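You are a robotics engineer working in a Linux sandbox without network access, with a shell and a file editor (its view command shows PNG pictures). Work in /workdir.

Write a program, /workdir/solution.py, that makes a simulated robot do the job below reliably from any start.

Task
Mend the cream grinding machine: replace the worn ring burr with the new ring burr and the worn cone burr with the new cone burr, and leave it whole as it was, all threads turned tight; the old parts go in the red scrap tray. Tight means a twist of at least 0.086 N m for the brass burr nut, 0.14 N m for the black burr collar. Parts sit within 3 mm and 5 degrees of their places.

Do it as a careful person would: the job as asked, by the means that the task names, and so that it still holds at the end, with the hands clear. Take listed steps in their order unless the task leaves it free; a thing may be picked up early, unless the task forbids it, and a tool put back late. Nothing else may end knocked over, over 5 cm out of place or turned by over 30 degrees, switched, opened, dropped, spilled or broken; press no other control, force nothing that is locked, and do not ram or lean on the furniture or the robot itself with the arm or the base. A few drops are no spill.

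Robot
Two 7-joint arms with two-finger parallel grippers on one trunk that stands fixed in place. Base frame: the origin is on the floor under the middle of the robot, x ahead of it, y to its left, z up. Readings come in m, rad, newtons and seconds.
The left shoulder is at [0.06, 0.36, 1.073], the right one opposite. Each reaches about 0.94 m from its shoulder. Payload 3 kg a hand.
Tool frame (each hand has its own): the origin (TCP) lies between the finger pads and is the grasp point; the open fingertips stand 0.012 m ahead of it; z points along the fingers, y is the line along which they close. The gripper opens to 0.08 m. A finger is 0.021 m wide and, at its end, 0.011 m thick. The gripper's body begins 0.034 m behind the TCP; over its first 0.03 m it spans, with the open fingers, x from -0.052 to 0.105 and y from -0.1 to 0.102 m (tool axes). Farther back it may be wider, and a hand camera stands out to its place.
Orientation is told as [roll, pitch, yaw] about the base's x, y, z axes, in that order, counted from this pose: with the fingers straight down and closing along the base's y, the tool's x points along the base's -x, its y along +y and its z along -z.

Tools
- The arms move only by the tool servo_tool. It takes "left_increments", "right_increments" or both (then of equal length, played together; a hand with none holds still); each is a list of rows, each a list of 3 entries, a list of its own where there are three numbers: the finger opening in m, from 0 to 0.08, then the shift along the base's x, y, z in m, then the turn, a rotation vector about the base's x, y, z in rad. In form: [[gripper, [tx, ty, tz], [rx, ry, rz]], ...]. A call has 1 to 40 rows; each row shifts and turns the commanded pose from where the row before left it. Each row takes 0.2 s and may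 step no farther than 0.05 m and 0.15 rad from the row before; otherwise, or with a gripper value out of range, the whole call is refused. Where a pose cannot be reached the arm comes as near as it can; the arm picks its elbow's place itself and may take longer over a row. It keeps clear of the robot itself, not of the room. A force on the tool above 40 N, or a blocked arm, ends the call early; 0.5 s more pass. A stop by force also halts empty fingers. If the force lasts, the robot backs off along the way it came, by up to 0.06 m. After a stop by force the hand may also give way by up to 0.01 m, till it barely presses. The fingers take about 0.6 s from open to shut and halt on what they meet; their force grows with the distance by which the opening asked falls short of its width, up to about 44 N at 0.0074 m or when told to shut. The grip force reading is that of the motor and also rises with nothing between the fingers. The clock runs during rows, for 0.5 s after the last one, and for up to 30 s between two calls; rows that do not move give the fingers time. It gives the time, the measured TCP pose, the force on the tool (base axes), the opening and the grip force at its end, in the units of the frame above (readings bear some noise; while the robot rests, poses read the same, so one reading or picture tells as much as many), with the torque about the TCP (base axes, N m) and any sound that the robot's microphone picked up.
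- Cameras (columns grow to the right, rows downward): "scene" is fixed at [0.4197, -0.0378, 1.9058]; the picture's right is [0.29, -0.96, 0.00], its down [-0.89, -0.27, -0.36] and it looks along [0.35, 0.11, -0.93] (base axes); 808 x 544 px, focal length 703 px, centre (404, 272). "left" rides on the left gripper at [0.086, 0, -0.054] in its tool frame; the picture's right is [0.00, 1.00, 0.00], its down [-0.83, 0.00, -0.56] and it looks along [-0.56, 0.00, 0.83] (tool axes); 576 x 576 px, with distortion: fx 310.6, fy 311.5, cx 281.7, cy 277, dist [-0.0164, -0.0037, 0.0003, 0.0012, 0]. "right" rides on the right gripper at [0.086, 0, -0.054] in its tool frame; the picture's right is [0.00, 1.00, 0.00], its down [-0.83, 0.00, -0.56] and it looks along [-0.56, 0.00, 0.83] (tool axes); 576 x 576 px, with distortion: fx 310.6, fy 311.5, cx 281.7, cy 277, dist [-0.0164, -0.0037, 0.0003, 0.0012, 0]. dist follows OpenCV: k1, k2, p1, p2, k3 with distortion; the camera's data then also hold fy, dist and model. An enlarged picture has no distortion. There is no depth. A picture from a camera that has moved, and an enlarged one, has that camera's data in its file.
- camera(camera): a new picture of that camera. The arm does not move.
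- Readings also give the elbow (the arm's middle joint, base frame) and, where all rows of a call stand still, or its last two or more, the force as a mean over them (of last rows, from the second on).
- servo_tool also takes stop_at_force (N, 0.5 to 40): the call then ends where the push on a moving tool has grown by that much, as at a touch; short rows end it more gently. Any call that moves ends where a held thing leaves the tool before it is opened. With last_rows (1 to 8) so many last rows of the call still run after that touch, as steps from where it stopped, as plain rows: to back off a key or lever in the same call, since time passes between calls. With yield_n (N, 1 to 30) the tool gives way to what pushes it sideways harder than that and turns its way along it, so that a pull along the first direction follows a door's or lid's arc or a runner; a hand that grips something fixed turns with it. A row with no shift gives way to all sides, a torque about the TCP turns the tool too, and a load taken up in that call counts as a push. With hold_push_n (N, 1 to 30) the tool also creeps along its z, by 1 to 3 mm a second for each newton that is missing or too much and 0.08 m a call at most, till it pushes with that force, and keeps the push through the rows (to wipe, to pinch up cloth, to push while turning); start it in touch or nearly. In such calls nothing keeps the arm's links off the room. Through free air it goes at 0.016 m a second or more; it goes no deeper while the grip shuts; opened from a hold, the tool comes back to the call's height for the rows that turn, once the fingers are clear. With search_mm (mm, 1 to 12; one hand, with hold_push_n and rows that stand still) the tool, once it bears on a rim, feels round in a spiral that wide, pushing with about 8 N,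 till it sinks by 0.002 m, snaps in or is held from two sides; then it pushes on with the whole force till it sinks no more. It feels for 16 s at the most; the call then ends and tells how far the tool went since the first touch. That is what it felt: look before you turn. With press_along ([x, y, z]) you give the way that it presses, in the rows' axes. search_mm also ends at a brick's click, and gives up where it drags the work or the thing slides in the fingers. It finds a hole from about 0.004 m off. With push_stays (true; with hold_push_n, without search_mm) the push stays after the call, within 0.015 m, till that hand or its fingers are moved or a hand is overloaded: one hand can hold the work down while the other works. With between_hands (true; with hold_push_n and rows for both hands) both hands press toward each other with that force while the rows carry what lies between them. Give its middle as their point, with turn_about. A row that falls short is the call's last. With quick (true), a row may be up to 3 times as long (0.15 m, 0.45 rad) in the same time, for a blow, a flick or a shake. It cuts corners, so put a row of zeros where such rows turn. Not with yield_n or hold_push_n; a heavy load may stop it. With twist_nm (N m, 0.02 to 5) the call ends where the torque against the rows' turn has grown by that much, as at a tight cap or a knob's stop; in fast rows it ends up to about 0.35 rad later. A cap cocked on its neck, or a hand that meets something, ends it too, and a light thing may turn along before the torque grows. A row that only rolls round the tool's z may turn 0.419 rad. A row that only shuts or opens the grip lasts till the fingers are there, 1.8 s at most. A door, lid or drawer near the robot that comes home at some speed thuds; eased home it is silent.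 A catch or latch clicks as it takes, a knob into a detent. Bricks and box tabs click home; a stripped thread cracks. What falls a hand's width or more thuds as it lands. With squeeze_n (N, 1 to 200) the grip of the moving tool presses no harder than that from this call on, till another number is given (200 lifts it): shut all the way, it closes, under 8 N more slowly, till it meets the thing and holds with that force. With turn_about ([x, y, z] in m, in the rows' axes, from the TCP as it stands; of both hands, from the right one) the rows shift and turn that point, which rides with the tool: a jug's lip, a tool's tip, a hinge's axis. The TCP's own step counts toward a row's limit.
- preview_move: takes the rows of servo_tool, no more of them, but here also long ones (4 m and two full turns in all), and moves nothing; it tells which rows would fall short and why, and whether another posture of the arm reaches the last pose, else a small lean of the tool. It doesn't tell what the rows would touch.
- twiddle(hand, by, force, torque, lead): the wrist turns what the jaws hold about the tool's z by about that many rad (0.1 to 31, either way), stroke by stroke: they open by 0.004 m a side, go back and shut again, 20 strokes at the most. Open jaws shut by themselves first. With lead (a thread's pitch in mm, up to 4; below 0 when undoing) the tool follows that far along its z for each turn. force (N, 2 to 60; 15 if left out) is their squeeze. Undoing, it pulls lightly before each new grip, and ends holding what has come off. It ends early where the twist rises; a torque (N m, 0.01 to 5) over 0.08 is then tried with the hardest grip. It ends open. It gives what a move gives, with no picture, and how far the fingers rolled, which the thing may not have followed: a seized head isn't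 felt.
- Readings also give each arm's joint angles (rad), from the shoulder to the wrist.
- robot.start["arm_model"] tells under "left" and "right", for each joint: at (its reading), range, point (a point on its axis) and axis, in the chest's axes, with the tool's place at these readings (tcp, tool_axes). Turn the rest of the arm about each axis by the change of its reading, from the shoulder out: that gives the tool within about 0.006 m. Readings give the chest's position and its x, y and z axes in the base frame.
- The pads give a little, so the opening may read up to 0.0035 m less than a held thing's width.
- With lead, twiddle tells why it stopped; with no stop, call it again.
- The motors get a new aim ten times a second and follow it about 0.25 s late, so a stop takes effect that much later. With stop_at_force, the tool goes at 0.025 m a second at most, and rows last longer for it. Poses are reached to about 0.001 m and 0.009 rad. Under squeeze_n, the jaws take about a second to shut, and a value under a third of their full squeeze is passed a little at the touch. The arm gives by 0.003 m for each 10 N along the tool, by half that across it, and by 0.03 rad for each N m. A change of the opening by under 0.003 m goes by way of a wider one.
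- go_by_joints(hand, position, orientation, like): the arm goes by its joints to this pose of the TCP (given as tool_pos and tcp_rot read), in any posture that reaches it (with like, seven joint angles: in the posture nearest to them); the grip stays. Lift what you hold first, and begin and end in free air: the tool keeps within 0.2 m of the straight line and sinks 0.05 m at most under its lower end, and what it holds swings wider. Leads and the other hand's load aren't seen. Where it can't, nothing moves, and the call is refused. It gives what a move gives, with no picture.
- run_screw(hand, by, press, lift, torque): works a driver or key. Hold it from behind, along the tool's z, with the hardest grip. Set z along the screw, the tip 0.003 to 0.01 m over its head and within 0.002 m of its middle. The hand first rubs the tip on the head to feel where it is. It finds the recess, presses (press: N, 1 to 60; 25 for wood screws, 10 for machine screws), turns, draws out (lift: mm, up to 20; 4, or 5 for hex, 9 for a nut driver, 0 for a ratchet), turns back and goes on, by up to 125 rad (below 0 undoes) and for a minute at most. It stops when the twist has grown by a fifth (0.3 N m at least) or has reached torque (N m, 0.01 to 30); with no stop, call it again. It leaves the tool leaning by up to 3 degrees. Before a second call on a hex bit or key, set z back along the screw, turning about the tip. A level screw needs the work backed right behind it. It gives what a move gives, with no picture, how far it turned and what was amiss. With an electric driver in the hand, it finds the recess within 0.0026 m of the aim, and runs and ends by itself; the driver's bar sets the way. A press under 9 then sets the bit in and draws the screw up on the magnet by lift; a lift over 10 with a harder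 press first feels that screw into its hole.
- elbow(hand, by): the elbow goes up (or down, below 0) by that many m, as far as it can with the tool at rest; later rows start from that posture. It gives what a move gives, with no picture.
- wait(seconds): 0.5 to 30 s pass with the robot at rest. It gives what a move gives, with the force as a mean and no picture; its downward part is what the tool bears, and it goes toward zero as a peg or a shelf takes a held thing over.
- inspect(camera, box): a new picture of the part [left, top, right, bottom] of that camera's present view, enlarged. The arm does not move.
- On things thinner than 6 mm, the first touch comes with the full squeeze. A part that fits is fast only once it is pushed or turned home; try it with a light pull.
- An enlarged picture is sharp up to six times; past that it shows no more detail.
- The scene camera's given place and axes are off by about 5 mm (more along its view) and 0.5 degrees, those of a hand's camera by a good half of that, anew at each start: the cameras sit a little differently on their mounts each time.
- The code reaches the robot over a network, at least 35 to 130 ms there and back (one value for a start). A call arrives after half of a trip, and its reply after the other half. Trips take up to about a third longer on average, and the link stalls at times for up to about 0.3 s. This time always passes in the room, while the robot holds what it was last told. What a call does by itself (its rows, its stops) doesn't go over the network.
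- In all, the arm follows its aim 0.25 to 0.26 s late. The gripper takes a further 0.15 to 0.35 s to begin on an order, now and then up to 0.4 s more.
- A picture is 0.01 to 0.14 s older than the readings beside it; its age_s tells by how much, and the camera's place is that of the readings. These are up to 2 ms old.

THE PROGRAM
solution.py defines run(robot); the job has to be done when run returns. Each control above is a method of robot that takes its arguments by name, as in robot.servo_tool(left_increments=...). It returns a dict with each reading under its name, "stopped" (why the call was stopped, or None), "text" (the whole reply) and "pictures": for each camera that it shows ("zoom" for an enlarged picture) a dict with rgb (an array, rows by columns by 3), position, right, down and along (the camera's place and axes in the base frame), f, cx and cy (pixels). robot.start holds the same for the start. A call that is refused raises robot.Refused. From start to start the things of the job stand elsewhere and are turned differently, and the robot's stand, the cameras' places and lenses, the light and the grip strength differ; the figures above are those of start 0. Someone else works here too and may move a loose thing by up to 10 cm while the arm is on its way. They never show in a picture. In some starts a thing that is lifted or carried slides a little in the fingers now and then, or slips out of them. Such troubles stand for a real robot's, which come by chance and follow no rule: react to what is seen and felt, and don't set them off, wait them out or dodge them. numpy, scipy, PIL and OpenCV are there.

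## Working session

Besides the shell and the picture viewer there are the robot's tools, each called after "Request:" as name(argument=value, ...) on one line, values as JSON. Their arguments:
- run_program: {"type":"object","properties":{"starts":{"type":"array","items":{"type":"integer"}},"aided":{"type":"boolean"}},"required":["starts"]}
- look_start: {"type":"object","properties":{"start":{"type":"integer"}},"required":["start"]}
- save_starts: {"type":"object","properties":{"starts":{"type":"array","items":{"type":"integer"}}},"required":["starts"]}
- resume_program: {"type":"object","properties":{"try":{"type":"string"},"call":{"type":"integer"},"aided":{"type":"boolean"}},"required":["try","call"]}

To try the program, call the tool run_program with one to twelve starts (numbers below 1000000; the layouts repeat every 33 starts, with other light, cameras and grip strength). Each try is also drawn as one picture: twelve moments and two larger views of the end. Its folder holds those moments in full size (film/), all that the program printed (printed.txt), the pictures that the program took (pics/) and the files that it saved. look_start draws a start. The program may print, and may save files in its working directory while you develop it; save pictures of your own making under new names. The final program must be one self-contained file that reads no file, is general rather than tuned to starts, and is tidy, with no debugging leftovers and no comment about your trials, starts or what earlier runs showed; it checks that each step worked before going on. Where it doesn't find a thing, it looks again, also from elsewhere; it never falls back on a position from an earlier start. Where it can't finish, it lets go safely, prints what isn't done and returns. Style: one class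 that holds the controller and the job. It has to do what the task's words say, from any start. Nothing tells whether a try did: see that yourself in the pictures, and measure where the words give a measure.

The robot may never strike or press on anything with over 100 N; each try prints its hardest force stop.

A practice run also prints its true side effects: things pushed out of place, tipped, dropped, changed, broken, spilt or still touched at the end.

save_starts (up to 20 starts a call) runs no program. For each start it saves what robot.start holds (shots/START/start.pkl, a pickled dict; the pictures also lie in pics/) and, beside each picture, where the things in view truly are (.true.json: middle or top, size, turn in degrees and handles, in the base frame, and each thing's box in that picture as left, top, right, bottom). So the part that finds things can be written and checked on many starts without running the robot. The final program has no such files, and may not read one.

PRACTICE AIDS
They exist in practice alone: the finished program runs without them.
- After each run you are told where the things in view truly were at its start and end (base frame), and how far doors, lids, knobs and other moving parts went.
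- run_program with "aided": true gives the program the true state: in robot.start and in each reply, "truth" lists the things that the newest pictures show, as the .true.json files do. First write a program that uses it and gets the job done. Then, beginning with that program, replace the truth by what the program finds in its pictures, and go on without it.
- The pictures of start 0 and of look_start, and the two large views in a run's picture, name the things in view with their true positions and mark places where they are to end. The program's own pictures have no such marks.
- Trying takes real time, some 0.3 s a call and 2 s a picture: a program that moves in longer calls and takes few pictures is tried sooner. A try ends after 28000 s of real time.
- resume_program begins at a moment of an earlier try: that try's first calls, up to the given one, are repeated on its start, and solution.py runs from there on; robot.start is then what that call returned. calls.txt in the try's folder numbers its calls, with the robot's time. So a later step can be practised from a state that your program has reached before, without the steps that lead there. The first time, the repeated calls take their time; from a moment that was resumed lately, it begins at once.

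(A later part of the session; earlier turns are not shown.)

```bash
cd /workdir && ls && wc -l src/*.py solution.py && cat build.sh && cat ed.py
```

```text
bf.py
build.sh
c.sh
c1.out
c2.out
cal.out
cal.pkl
col.pkl
col.py
col2.py
cover.py
dbg1.py
e1.py
e10.py
e2.py
e3.py
e4.py
e5.py
e6.py
e7.py
e8.py
e9.py
ed.py
elb.py
handview.py
idx.py
jumps.py
lg.sh
mont.py
my.py
o1
o2
off.py
old
pics
plan.out
plantest.py
pr.sh
prof.py
prof2.py
pv.py
rtest.py
runs
shots
slips.py
solution.py
src
start0
t1.py
t10.py
t11.py
t12.py
t13.py
t14.py
t15.py
t16.py
t2.py
t20.py
t21.py
t22.py
t23.py
t3.py
t4.py
t5.py
t6.py
t7.py
t8.py
t9.py
v
v.png
vis.py
x21.py
x22.py
x24.py
xlib.py
   208 src/00_head.py
   352 src/05_pictures.py
   110 src/10_motion.py
   388 src/20_plan.py
   328 src/30_see.py
   372 src/40_job.py
     4 src/80_run.py
   111 src/90_dev.py
  1762 solution.py
  3635 total
#!/bin/sh
# build.sh [final]
cd /workdir
last=src/90_dev.py; [ "$1" = final ] && last=src/80_run.py
cat src/00_head.py src/05_pictures.py src/10_motion.py src/20_plan.py src/30_see.py src/40_job.py $last > solution.py && python3 -c "import solution"
def sub(p, a, b, n=1):
    s=open(p).read(); assert s.count(a)>=1,(p,a); assert n==0 or s.count(a)==n,(p,a,s.count(a)); open(p,'w').write(s.replace(a,b))
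def swap(p, start, end, new):
    s=open(p).read(); a=s.index(start); b=s.index(end,a+1) if end else len(s); open(p,'w').write(s[:a]+new+s[b:])
H,P,M,L,E,J,D=['src/'+f for f in('00_head.py','05_pictures.py','10_motion.py','20_plan.py','30_see.py','40_job.py','90_dev.py')]
```

```bash
cd /workdir && cat src/00_head.py src/30_see.py
```

```text
"""Change the ring burr and the cone burr of the grinding machine.

A tool pose is [x, y, z, roll, pitch, yaw] in the base frame, with the yaw not wrapped.
Every part is round, so its place is the middle of its foot and the direction of its axis.
Things are found by laying their known outlines on the edges of a picture.
"""
import itertools

import cv2
import numpy as np
from scipy.spatial.transform import Rotation

HANDS = ("left", "right")
UP = np.array([0.0, 0.0, 1.0])
TOOL_DOWN = np.diag([-1.0, 1.0, -1.0])
ROW_TIME = 0.2

# The robot, in m and rad.
ARM_LENGTH, WRIST_BACK, WRIST_SIDE = 0.7194, 0.207, 0.088
YAW_RANGE = {"left": (-3.45, 1.9), "right": (-1.9, 3.45)}  # from the line shoulder - hand
LOW_PITCH_RANGE = (-0.45, 0.9)  # how far the hand can lean close to a table
FINGER_TIP, PALM, WALL_OPENING = 0.012, 0.034, 0.02
HAND_BODY = np.array([point for xs, half_y, count, zs in (
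    ((-0.025, 0.0, 0.025), 0.102, 11, (-0.034,)),  # the gripper's body
    ((-0.039, 0.039), 0.102, 11, (-0.051,)),
    ((-0.047, 0.047), 0.102, 11, (-0.067,)),
    ((-0.052, 0.052), 0.102, 11, (-0.083, -0.103)),
    ((-0.052,), 0.021, 3, (-0.048, -0.064)),  # its plug
    ((0.088, 0.102), 0.021, 3, (-0.052,)),  # the camera
    ((0.06, 0.078, 0.116), 0.021, 3, (-0.071, -0.09)),
    ((-0.056, 0.0, 0.056), 0.09, 5, (-0.125, -0.155)),  # the wrist
) for point in itertools.product(xs, np.linspace(-half_y, half_y, count), zs)])
UPRIGHT = [(0.0, 0.0)]  # choices of the tool's roll and pitch
SLIGHT = UPRIGHT + [(0.0, -0.15), (0.0, 0.15), (-0.15, 0.0), (0.15, 0.0)]
PITCHED = [(0.0, pitch / 10) for pitch in range(-5, 6)]
LEANING = [(roll / 10, pitch / 10) for roll in range(-2, 3) for pitch in range(-6, 7)]

# Parts, in m and N m. grip: height of the TCP over the foot; width: between the pads;
# seat: height of the foot over the machine's foot; clear: the same where it is just free of
# the machine; pitch and turns: its thread; twists: that to tighten it with, and that to check
# it with; bore: radius of its opening at the top; mouth: that of the opening in its foot.
SHAPES = {
    "hopper": dict(radius=0.029, height=0.070, grip=0.043, width=0.058, seat=0.140, clear=0.157),
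    "collar": dict(radius=0.030, height=0.038, grip=0.024, width=0.060, seat=0.114, clear=0.157,
                   bore=0.0245, pitch=0.002, turns=2, twists=(0.22, 0.17)),
    "ring": dict(radius=0.023, height=0.024, grip=0.0235, width=0.046, seat=0.112, clear=0.157,
                 bore=0.016, mouth=0.0175),
    "nut": dict(radius=0.0105, height=0.016, grip=0.0148, width=0.020, seat=0.139, clear=0.150,
                mouth=0.0038, pitch=0.001, turns=6, twists=(0.16, 0.11)),
    "cone": dict(radius=0.016, height=0.024, grip=0.026, width=0.020, seat=0.115, clear=0.150),
}
OLD_BUILD = ("worn cone", "nut", "worn ring", "collar", "hopper")
NEW_BUILD = ("new cone", "nut", "new ring", "collar", "hopper")
BARE_MACHINE = [("seat", 0.112), ("shaft", 0.112)]

# Half sections in mm: radius, height, and how the circle at that corner shows in a picture.
HIDDEN, SHARP, ROUNDED = range(3)
PROFILES = {
    "hopper": ((0, 0, 0), (24.2, 0.5, 1), (24.2, 12, 0), (29, 22, 2), (29, 62.4, 1), (29, 68.5, 1),
               (27.5, 70, 1), (0, 70, 0)),
    "collar": ((27, 0, 0), (29.8, 0, 1), (29.8, 37, 1), (28.9, 38, 1), (25.5, 38, 1), (24.5, 37, 1),
               (24.5, 26, 0), (19, 26, 1), (19, 22, 1), (27, 22, 0)),
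    "ring": ((17, 0, 0), (23, 0.5, 1), (23, 23.5, 1), (16, 24, 0), (12, 10, 0)),
    "nut": ((0, 12, 0), (3, 12, 0), (3, 0.8, 1), (3.8, 0, 1), (9.5, 0, 1), (10.4, 0.8, 1),
            (10.5, 11.7, 2), (8.95, 15, 1), (0, 16, 0)),
    "cone": ((4.4, 0, 0), (15.5, 0, 1), (15.8, 4.2, 2), (9, 12, 0), (8, 24, 0), (4.4, 24, 1)),
    "seat": ((0, 0, 0), (27, 0, 1), (27, 9, 1), (26, 10, 1), (24.4, 10, 1), (23.3, 9, 1),
             (23.3, 1, 0), (0, 1, 0)),
    "shaft": ((0, 0, 0), (11.9, 2.8, 1), (4, 3, 1), (4, 25, 1), (3, 25, 1), (3, 35, 1), (2, 36, 1),
              (0, 36, 0)),
}
# Brightness, redness and blueness against those of the board: the mean and its spread.
TINTS = {
    "new": ((-0.15, -0.10, 0.20), (0.45, 0.05, 0.07)),
    "worn": ((-1.35, 0.23, -0.01), (0.45, 0.15, 0.1)),
    "nut": ((-0.65, 0.13, -0.56), (0.45, 0.08, 0.16)),
    "collar": ((-1.35, -0.04, 0.08), (0.4, 0.09, 0.14)),
    "hopper": ((-1.0, 0.10, 0.07), (0.35, 0.12, 0.1)),
}
# Boxes of the machine round its shaft (the spout is at -x): x from and to, y from and to, height.
MACHINE_BOXES = ((-0.054, 0.051, -0.056, 0.051, 0.112), (-0.089, 0.053, -0.053, 0.053, 0.013),
                 (-0.082, -0.05, -0.012, 0.012, 0.104))
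# Boxes to keep out of, round the board: middle, half sizes and height.
SURROUNDINGS = (((0.7, 0, 0), (0.5, 2.0), 0.26), ((0, -1.06, 0), (2.0, 0.5), 2.0))
BOARD_HALF, BOARD_THICKNESS = (0.155, 0.34), 0.012
TRAY_HALF, TRAY_HEIGHT, TRAY_FLOOR = (0.05, 0.07), 0.026, 0.004


def rotation(pose):
    return Rotation.from_euler("xyz", np.asarray(pose)[..., 3:])


def tool_axes(pose):
    """Matrices whose columns are the tool's x, y and z in the base frame."""
    return rotation(pose).as_matrix() @ TOOL_DOWN


def raised(pose, height):
    pose = np.array(pose, float)
    pose[..., 2] += height
    return pose


def turned(angle):
    """The matrix of a turn about the vertical."""
    cos, sin = np.cos(angle), np.sin(angle)
    return np.array([[cos, -sin, 0.0], [sin, cos, 0.0], [0.0, 0.0, 1.0]])


def standing(axis):
    """The least turn that takes the vertical to this axis, as a matrix."""
    normal = np.cross(UP, axis)
    size = np.linalg.norm(normal)
    normal = normal / size if size > 1e-9 else np.array([1.0, 0.0, 0.0])
    return Rotation.from_rotvec(normal * np.arctan2(size, axis[2])).as_matrix()


def lean_of(axis):
    return np.arctan2(np.hypot(*axis[:2]), axis[2])


def askew(axis):
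    """The pitch by which an axis, given in the tool frame, leans when the tool points down."""
    return np.arctan2(-axis[..., 0], -axis[..., 2])


def lattice(halves, step):
    """Points a step apart that fill a box round the origin."""
    lines = [step * np.arange(-int(half / step), int(half / step) + 1) for half in halves]
    return np.stack(np.meshgrid(*lines, indexing="ij"), -1).reshape(-1, len(lines))


def within(points, middle, yaw, halves):
    """Which of the points lie over a level rectangle."""
    return np.all(np.abs((points - middle) @ turned(yaw))[..., :2] < halves, -1)


def beyond(first, second):
    """Signed distance from a corner, given those from its two faces."""
    return np.sqrt(np.maximum(first, 0) ** 2 + np.maximum(second, 0) ** 2) \
        + np.minimum(np.maximum(first, second), 0)


def clearance(points, obstacles):
    """Signed distance from each point to the nearest obstacle."""
    x, y, z = np.moveaxis(points, -1, 0).copy()
    nearest = np.full(np.shape(z), np.inf)
    for middle, halves, yaw, rounding, top in obstacles:
        ahead, aside, cos, sin = x - middle[0], y - middle[1], np.cos(yaw), np.sin(yaw)
        flat = beyond(np.abs(cos * ahead + sin * aside) - halves[0],
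                      np.abs(cos * aside - sin * ahead) - halves[1])
        nearest = np.minimum(nearest, beyond(flat - rounding, z - top))
    return nearest


def kind_of(name):
    return name.split()[-1]


def shape_of(name):
    return SHAPES[kind_of(name)]


def size_of(name):
    """The radius of the ball round a part."""
    return np.hypot(shape_of(name)["radius"], shape_of(name)["height"] / 2)


def middle_of(name, foot, axis):
    return foot + axis * shape_of(name)["height"] / 2


def gape(name):
    """The opening with which the fingers go round a part."""
    return shape_of(name)["width"] + 0.02


def headroom(name):
    """How high to carry a part over things, as it may slide down in the fingers."""
    return 0.012 + 0.28 * shape_of(name)["height"]


def stack_of(names):
    """Parts at their seats, as pieces for an outline."""
    return [(kind_of(name), shape_of(name)["seat"]) for name in names]


def quarter_turns(name, lean):
    """How a part let go with this lean settles: upright (0), on its side (1) or its head (2)."""
    tipping = np.arctan2(shape_of(name)["radius"], shape_of(name)["height"] / 2)
    return np.digitize(lean, (0.75 * tipping, np.pi - tipping))


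def resting(name, spot, axis):
    """The foot and axis with which a part comes to rest when it is let go over a spot like this."""
    shape, turns = shape_of(name), quarter_turns(name, lean_of(axis))
    if turns != 1:
        return (raised(spot, shape["height"]), -UP) if turns else (spot, UP)
    axis = axis * (1, 1, 0) / np.hypot(*axis[:2])
    return raised(spot, shape["radius"]) - axis * shape["height"] / 2, axis


def surface(name, foot, axis):
    """Points round the corners of a part."""
    angles = np.linspace(0, 2 * np.pi, 16, endpoint=False)
    points = [np.c_[r * np.cos(angles), r * np.sin(angles), z + 0 * angles]
              for r, z, _ in PROFILES[kind_of(name)]]
    return foot + np.vstack(points) / 1000 @ standing(axis).T

    # ------------------------------------------------------------------ seeing

    def view(self, camera, reply):
        """The picture in a reply. A hand's camera is placed by the reading of that hand."""
        self.now.update(reply)
        picture = dict(reply["pictures"].get("zoom") or reply["pictures"][camera])
        if camera in HANDS:
            picture["position"] = self.lens_at(camera, self.measured(camera))["eye"]
        return dict(prepared(picture, *self.mount_error[camera]), camera=camera)

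    def picture(self, camera):
        return self.view(camera, self.robot.camera(camera=camera))

    def lens_at(self, hand, pose):
        """The hand's camera as it stands in this pose."""
        place, axes = self.mount[hand]
        return dict(self.lens[hand], eye=pose[:3] + tool_axes(pose) @ place,
                    axes=axes @ tool_axes(pose).T)

    def close_up(self, camera, middle, radius):
        """An enlarged picture of a ball round a point, or of what lies nearest to it."""
        lens = self.lens_at(camera, self.measured(camera)) if camera in HANDS else self.lens[camera]
        rows, columns = lens["rgb"].shape[:2]
        pixel = project(lens, middle)
        half = np.clip(lens["f"] * radius / abs((middle - lens["eye"]) @ lens["axes"][2]), 48, 270)
        x, y = np.clip([pixel.real, pixel.imag], half, [columns - half, rows - half])
        box = [int(edge) for edge in (x - half, y - half, x + half, y + half)]
        return self.view(camera, self.robot.inspect(camera=camera, box=box))

    def view_pose(self, hand, point, distance, pitch, yaw, aside=0.0):
        """The pose in which the camera has the point ahead of it, or this angle aside."""
        pose = np.array([0, 0, 0, 0, pitch, yaw], float)
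        lens = self.lens_at(hand, pose)
        sight = np.array([np.sin(aside), 0, np.cos(aside)]) @ lens["axes"]
        pose[:3] = point - lens["eye"] - distance * sight
        return pose

    def in_sight(self, eye, point, without=(), margin=0.0):
        """Whether nothing stands between the eye and a point, or within the margin of that line."""
        way = point + (eye - point) * np.linspace(0, 0.8, 50)[:, None]
        return clearance(way, self.obstacles(without)).min() > margin

    def look_over(self, hand, point, distance):
        """Take the hand to where it has a free view of the point. False if it can't."""
        ahead = self.azimuth(hand, point)
        poses = np.array([self.view_pose(hand, point, distance, pitch, ahead + yaw)
                          for yaw in (0, -0.9, 0.9, -1.7, 1.7, sum(YAW_RANGE[hand]) * 2)
                          for pitch in (0.3, 0.0, 0.55)])
        fit = (self.reach(hand, poses) > 0.005) & (self.room(hand, poses, 0.08) > 0.03)
        for pose in poses[fit]:
            if self.in_sight(self.lens_at(hand, pose)["eye"], raised(point, 0.03)):
                self.opening[hand] = 0.08
                return self.go(hand, pose)
        return False

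    def find_machine(self):
        """Get a first idea of where the machine stands."""
        stack = stack_of(("collar", "hopper"))
        for attempt, level in enumerate((0.75, 0.75, 0.72, 0.78)):
            ahead = np.array([0.72, 0, level])
            sightings = [(*sweep(self.picture(camera), stack, ahead, (0.25, 0.45)), camera)
                         for camera in self.lens]
            for _, foot, camera in sorted(sightings, key=lambda sighting: -sighting[0]):
                view = self.close_up(camera, raised(foot, 0.16), 0.09)
                foot, _, seen = locate(view, stack, foot, UP, (0.005, 0.008, 0.001))
                if seen > 0.6:
                    self.machine = foot
                    return
            for hand, side in zip(HANDS, (1, -1)):
                aside, yaw = side * (0.2 + 0.02 * attempt), -side * 0.25 * (attempt + 1)
                self.travel(hand, np.array([0.58, aside, 1.22, 0, 0, yaw]), settle=2)
        raise RuntimeError("the machine is nowhere to be seen")

    def calibration_poses(self, hand, point, count):
        """Poses from which a look at the point tells most about the camera's mount."""
        poses = np.array([self.view_pose(hand, point, *view) for view in itertools.product(
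            (0.17, 0.25), (-0.3, 0.0, 0.4), self.azimuth(hand, point) + np.linspace(-1.8, 1.8, 7),
            (-0.3, 0.0, 0.3))])
        poses = poses[(self.reach(hand, poses) > 0.01) & (self.room(hand, poses, 0.08) > 0.025)]
        gains = []
        for pose in poses:
            lens = self.lens_at(hand, pose)
            seen = lens["axes"] @ (point - lens["eye"])
            slope = np.hstack([lens["axes"], np.eye(3), 2 * np.cross(np.eye(3), seen)])
            slope *= np.array([[1.0], [1.0], [0.15]]) / seen[2]
            gains.append(slope.T @ slope)
        known, chosen = np.eye(9) * 0.02, []
        for _ in range(count):
            k = int(np.argmin([np.trace(np.linalg.inv(known + gain)) for gain in gains]))
            known, gains[k] = known + gains[k], 0 * gains[k]
            chosen.append(poses[k])
        return chosen

    def calibrate(self, hand):
        """Look at the hopper from many sides. Puts the camera right; gives the machine's foot."""
        stack = stack_of(("collar", "hopper"))
        foot, sightings = self.machine, []
        poses = self.calibration_poses(hand, raised(foot, 0.18), 10)
        overview = self.view_pose(hand, raised(foot, 0.17), 0.3, 0.0, self.azimuth(hand, foot))
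        for pose in [overview, *sorted(poses[:6], key=lambda pose: pose[5]), *poses[6:]]:
            if pose is not overview:
                pose[:3] += foot - self.machine
            self.go(hand, self.within_reach(hand, pose))
            doubt = 0.005 if sightings else 0.01
            view = self.close_up(hand, raised(foot, 0.17), 0.06 + 2.5 * doubt)
            found, _, seen = locate(view, stack, foot, UP, (doubt, doubt, 0.0001))
            if seen > 0.6:
                foot, _, _ = locate(view, stack, found, UP, (0.003, 0.003, 0.0001))
                sightings.append((view, raised(foot, 0.17)))
            if len(sightings) == 7:
                middle, *self.mount_error[hand] = mount_error(sightings)
                return raised(middle, -0.17)
        raise RuntimeError(f"the {hand} camera does not make out the machine")

    def look_round(self, yaws):
        """See from both sides which of these ways the machine faces. Gives the pictures."""
        views = []
        for hand, side in (("right", -1), ("left", 1)):
            pose = self.view_pose(hand, self.machine + [0.02, 0.17 * side, 0], 0.4, 0.3, 0.0)
            self.go(hand, self.within_reach(hand, pose))
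            views.append(self.picture(hand))
        body = np.vstack([rectangle(0.049, 0.049, 0.111), rectangle(0.07, 0.0525, 0.012, -0.018)])
        _, yaw, seen = fit_flat(views, body, self.machine, (0, 0), yaws)
        if seen > 0.35:
            self.machine_yaw = yaw
        return views

    def survey(self):
        """Find the machine, the board, the tray and the new burrs."""
        self.find_machine()
        for hand, side in zip(HANDS, (1, -1)):
            x, _, z = self.shoulder[hand] + (0.54, 0, 0.2)
            self.rest[hand] = np.array([x, self.machine[1] + 0.33 * side, z, 0, 0, 0])
        feet = []
        for hand in HANDS:
            feet.append(self.calibrate(hand))
            self.machine = np.mean(feet, 0)
        if not self.fitters():
            raise RuntimeError("the machine is out of reach")
        views = self.look_round(np.radians(range(-180, 180, 4)))
        self.board, self.board_yaw, seen = fit_flat(
            views, rectangle(*BOARD_HALF, 0.0), self.machine, (0.08, 0.12),
            self.machine_yaw + np.linspace(-0.1, 0.1, 9))
        if seen < 0.5:
            raise RuntimeError("the board cannot be made out")
        for view in views:
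            pixels = project(view, self.on_board(lattice((0.12, 0.3, 0.0), 0.01)))
            colours = sample(view["rgb"], pixels[in_picture(view, pixels)])[0]
            self.board_tint[view["camera"]] = np.median(tint(colours), 0)
        if not any(self.spot_tray(view) for view in views):
            self.take_stock()
        for name in ("new ring", "new cone"):
            self.search(name)

    def take_stock(self):
        """See anew where the machine, the tray and the loose parts are."""
        self.place_machine(self.fitters()[-1], thorough=True)
        if not any(self.spot_tray(self.picture(hand)) for hand in self.viewpoints(self.tray)):
            raise RuntimeError("the scrap tray is nowhere to be seen")
        for name, (foot, _) in list(self.loose.items()):
            self.search(name, foot)

    def spot_tray(self, view):
        """Look for the red tray in a picture. True if it is there."""
        red = (tint(view["rgb"]) - self.board_tint[view["camera"]])[..., 1] > 0.45
        _, _, sizes, middles = cv2.connectedComponentsWithStats(red.astype(np.uint8))
        for k in 1 + np.argsort(-sizes[1:, cv2.CC_STAT_AREA])[:2]:
            guess = raised(on_level(view, complex(*middles[k]), self.machine[2] + 0.015), -0.015)
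            rim = rectangle(*np.array(TRAY_HALF) - 0.0015, TRAY_HEIGHT)
            yaws = np.radians(range(-90, 90, 4))
            middle, yaw, seen = fit_flat([view], rim, guess, (0.03, 0.03), yaws)
            if seen > 0.45:
                self.tray, self.tray_yaw = middle, yaw
                return True
        return False

    def likeness(self, view, name):
        """For each pixel, how like the part's its colour is."""
        mean, spread = TINTS[name.split()[0]]
        apart = (tint(view["rgb"]) - self.board_tint[view["camera"]] - mean) / spread
        return np.exp(-0.5 * np.sum(apart ** 2, -1)).astype(np.float32)

    def has_colour(self, view, name, foot, axis):
        """Whether the picture has the part's colour where it would show the part."""
        mask = covered(view, surface(name, foot, axis))
        return mask.any() and self.likeness(view, name)[mask].mean() > 0.08

    def look_at(self, hand, name, foot, axis, doubt):
        """Look closely for a loose part near this place. True if it is there."""
        shape, kind = shape_of(name), kind_of(name)
        piece, middle = [(kind, 0.0)], middle_of(name, foot, axis)
        view = self.close_up(hand, middle, size_of(name) + 3 * doubt)
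        found = locate(view, piece, foot, axis, (doubt, 0.002, 0.05))
        expected = np.linalg.norm(found[0] - foot) < 0.003 and name in self.loose
        if found[2] < 0.8 and self.has_colour(view, name, foot, axis):
            other = locate_any_way_up(view, kind, middle, doubt)
            if other[2] > max(found[2] + 0.08, 0.65) and self.has_colour(view, name, *other[:2]):
                found = other
        if found[2] < (0.45 if expected else 0.65) or not self.has_colour(view, name, *found[:2]):
            return False
        if is_reversed(view, kind, *found[:2], axis):
            found = locate(view, piece, found[0] + found[1] * shape["height"], -found[1],
                           (0.002, 0.002, 0.09))
        foot, axis, seen = found
        level = resting(name, np.r_[foot[:2], self.ground(foot)], axis)
        if abs(axis[2]) > 0.96 and abs(foot[2] - level[0][2]) < 0.005:
            settled = locate(view, piece, *level, (0.002, 0.0005, 0.001))
            if abs(axis[2]) > 0.995 or settled[2] > seen - 0.05:
                foot, axis = settled[0], level[1]
        self.loose[name] = (foot, axis)
        return True

    def spot_part(self, hand, name):
        """Look for a loose part anywhere in the hand's view. True if it is there."""
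        shape = shape_of(name)
        view = self.picture(hand)
        halves = np.array(BOARD_HALF) + (0.12, 0.2)
        spots = self.on_board(lattice((*halves, 0.0), 0.002))
        spots[:, 2] = self.ground(spots)
        pixels = project(view, raised(spots, shape["height"] / 2))
        rows = 2 * int(halves[0] / 0.002) + 1
        chart = sample(self.likeness(view, name), pixels.reshape(rows, -1))
        others = self.obstacles(without=(name,)) + self.surroundings()
        ranked = []
        for k, score in blobs(chart, shape["radius"] / 0.002)[:25]:
            middle = raised(spots[k], shape["height"] / 2)
            if clearance(middle, others) > 0.004 and self.in_sight(view["eye"], middle, (name,)) \
                    and all(np.linalg.norm(middle - place) > 0.04 for place in self.dead_ends):
                marks = placed_outline(view, [(kind_of(name), 0.0)], spots[k], UP)
                shifts = lattice((0.009, 0.009, 0.0), 0.0015)
                fit = match(view, marks, shifts, 1.2)
                ranked.append((score + fit.max(), spots[k] + 0.5 * shifts[np.argmax(fit)]))
        ranked.sort(key=lambda pair: -pair[0])
        return any(self.look_at(hand, name, foot, UP, 0.006) for _, foot in ranked[:3])

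    def viewpoints(self, near=None):
        """Take a hand to one good view after another, and give that hand each time."""
        looks = [] if near is None else [(near, 0.3)]
        looks += [(self.on_board((x, y, 0)), distance) for x, y, distance in (
            (0, 0.17, 0.38), (0, -0.17, 0.38), (0.1, 0, 0.3), (-0.14, 0, 0.3), (0.08, 0.1, 0.26),
            (-0.05, 0.1, 0.26), (0, -0.1, 0.26), (0, 0.36, 0.32), (0, -0.36, 0.32))]
        for point, distance in looks:
            for hand in sorted(HANDS, key=lambda h: np.linalg.norm(self.shoulder[h] - point)):
                if self.look_over(hand, point, distance):
                    yield hand
                    break

    def search(self, name, near=None):
        """Look everywhere for a part, first where it was last."""
        last = self.loose.pop(name, None)
        for hand in self.viewpoints(near):
            if (last and self.look_at(hand, name, *last, 0.004)) or self.spot_part(hand, name):
                return
            last = None
        raise RuntimeError(f"the {name} is nowhere to be seen within reach")

    def look_at_machine(self, hand, name, doubt=0.0015, aside=0.0):
        """A close picture of the machine's top, from over a part that is or may be on it."""
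        shape = shape_of(name)
        top = shape["seat"] + shape["height"]
        pose = np.r_[raised(self.machine, max(top, 0.15) + 0.035 + 4 * doubt), 0, 0,
                     self.azimuth(hand, self.machine) + aside]
        self.set_fingers(hand, 0.08)
        self.go(hand, self.within_reach(hand, pose))
        half = (max(top, 0.165) - 0.112) / 2
        return self.close_up(hand, raised(self.machine, 0.112 + half), half + 0.02 + 3 * doubt)

    def place_machine(self, hand, thorough=False):
        """Measure the machine's place anew, and which way it faces if it has moved."""
        pieces = stack_of(self.fitted[3:]) or BARE_MACHINE + stack_of(self.fitted)
        before = self.machine
        for doubt, aside in ((0.0015, 0.0), (0.005, 0.8), (0.035, -0.8), (0.0015, 0.4)):
            view = self.look_at_machine(hand, (self.fitted or ["cone"])[-1], doubt, aside)
            foot, _, seen = locate(view, pieces, self.machine, UP, (doubt, 0.0003, 0.0001))
            if seen > 0.6:
                self.machine = np.r_[foot[:2], self.machine[2]]
                if doubt < 0.01:
                    break
        else:
            print("the machine is hard to make out")
        if thorough or np.linalg.norm(self.machine - before) > 0.002:
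            self.look_round(self.machine_yaw + np.radians(range(-48, 49, 4)))

    def find_on_machine(self, hand, name, secured=False):
        """Look whether a part is on the machine. If it is home and was secured, it is fitted."""
        shape, piece = shape_of(name), [(kind_of(name), 0.0)]
        view = self.look_at_machine(hand, name)
        home = raised(self.machine, shape["seat"])
        sightings = []
        for lift in np.arange(0, shape["clear"] - shape["seat"], 0.008):
            below = [(kind, seat - shape["seat"] - lift)
                     for kind, seat in BARE_MACHINE + stack_of(self.fitted)]
            found = locate(view, piece, raised(home, lift), UP,
                           (0.002, 0.003, 0.09) if lift else (0.001, 0.002, 0.04), below)
            if found[0][2] > home[2] - 0.003 \
                    and (found[2] > 0.8 or self.has_colour(view, name, *found[:2])):
                sightings.append(found)
                if found[2] > 0.8:
                    break
        foot, axis, seen = max(sightings, key=lambda found: found[2], default=(home, UP, 0.0))
        self.perched.pop(name, None)
        if seen < 0.58:
            return self.look_at(hand, name, raised(self.machine, 0.115), UP, 0.018)
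        if secured and np.linalg.norm(foot - home) < 0.002 and lean_of(axis) < 0.06:
            self.fitted.append(name)
        else:
            self.perched[name] = foot
        return True

    def look_in_hand(self, hand):
        """Measure how the held part sits in the fingers. Gives its foot and its axis."""
        name = self.held[hand]
        shape, piece = shape_of(name), [(kind_of(name), 0.0)]
        pose = self.measured(hand)
        axes = tool_axes(pose)
        foot, axis = pose[:3] + axes @ self.in_hand[hand][0], axes @ self.in_hand[hand][1]
        middle = raised(middle_of(name, foot, axis), -0.1 * shape["height"])
        view = self.close_up(hand, middle, 1.2 * size_of(name) + 0.008)
        found = locate(view, piece, foot, axis, (0.002, 0.003, 0.05))
        for slid in np.array([0.0, 0.15, 0.3, 0.45]) * shape["height"]:
            if found[2] < 0.78:
                other = locate(view, piece, raised(foot, -slid), axis, (0.003, 0.003, 0.13))
                found = max(found, other, key=lambda each: each[2])
        if found[2] > 0.55:
            foot, axis, _ = found
            self.in_hand[hand] = ((foot - pose[:3]) @ axes, axis @ axes)
        return foot, axis
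```

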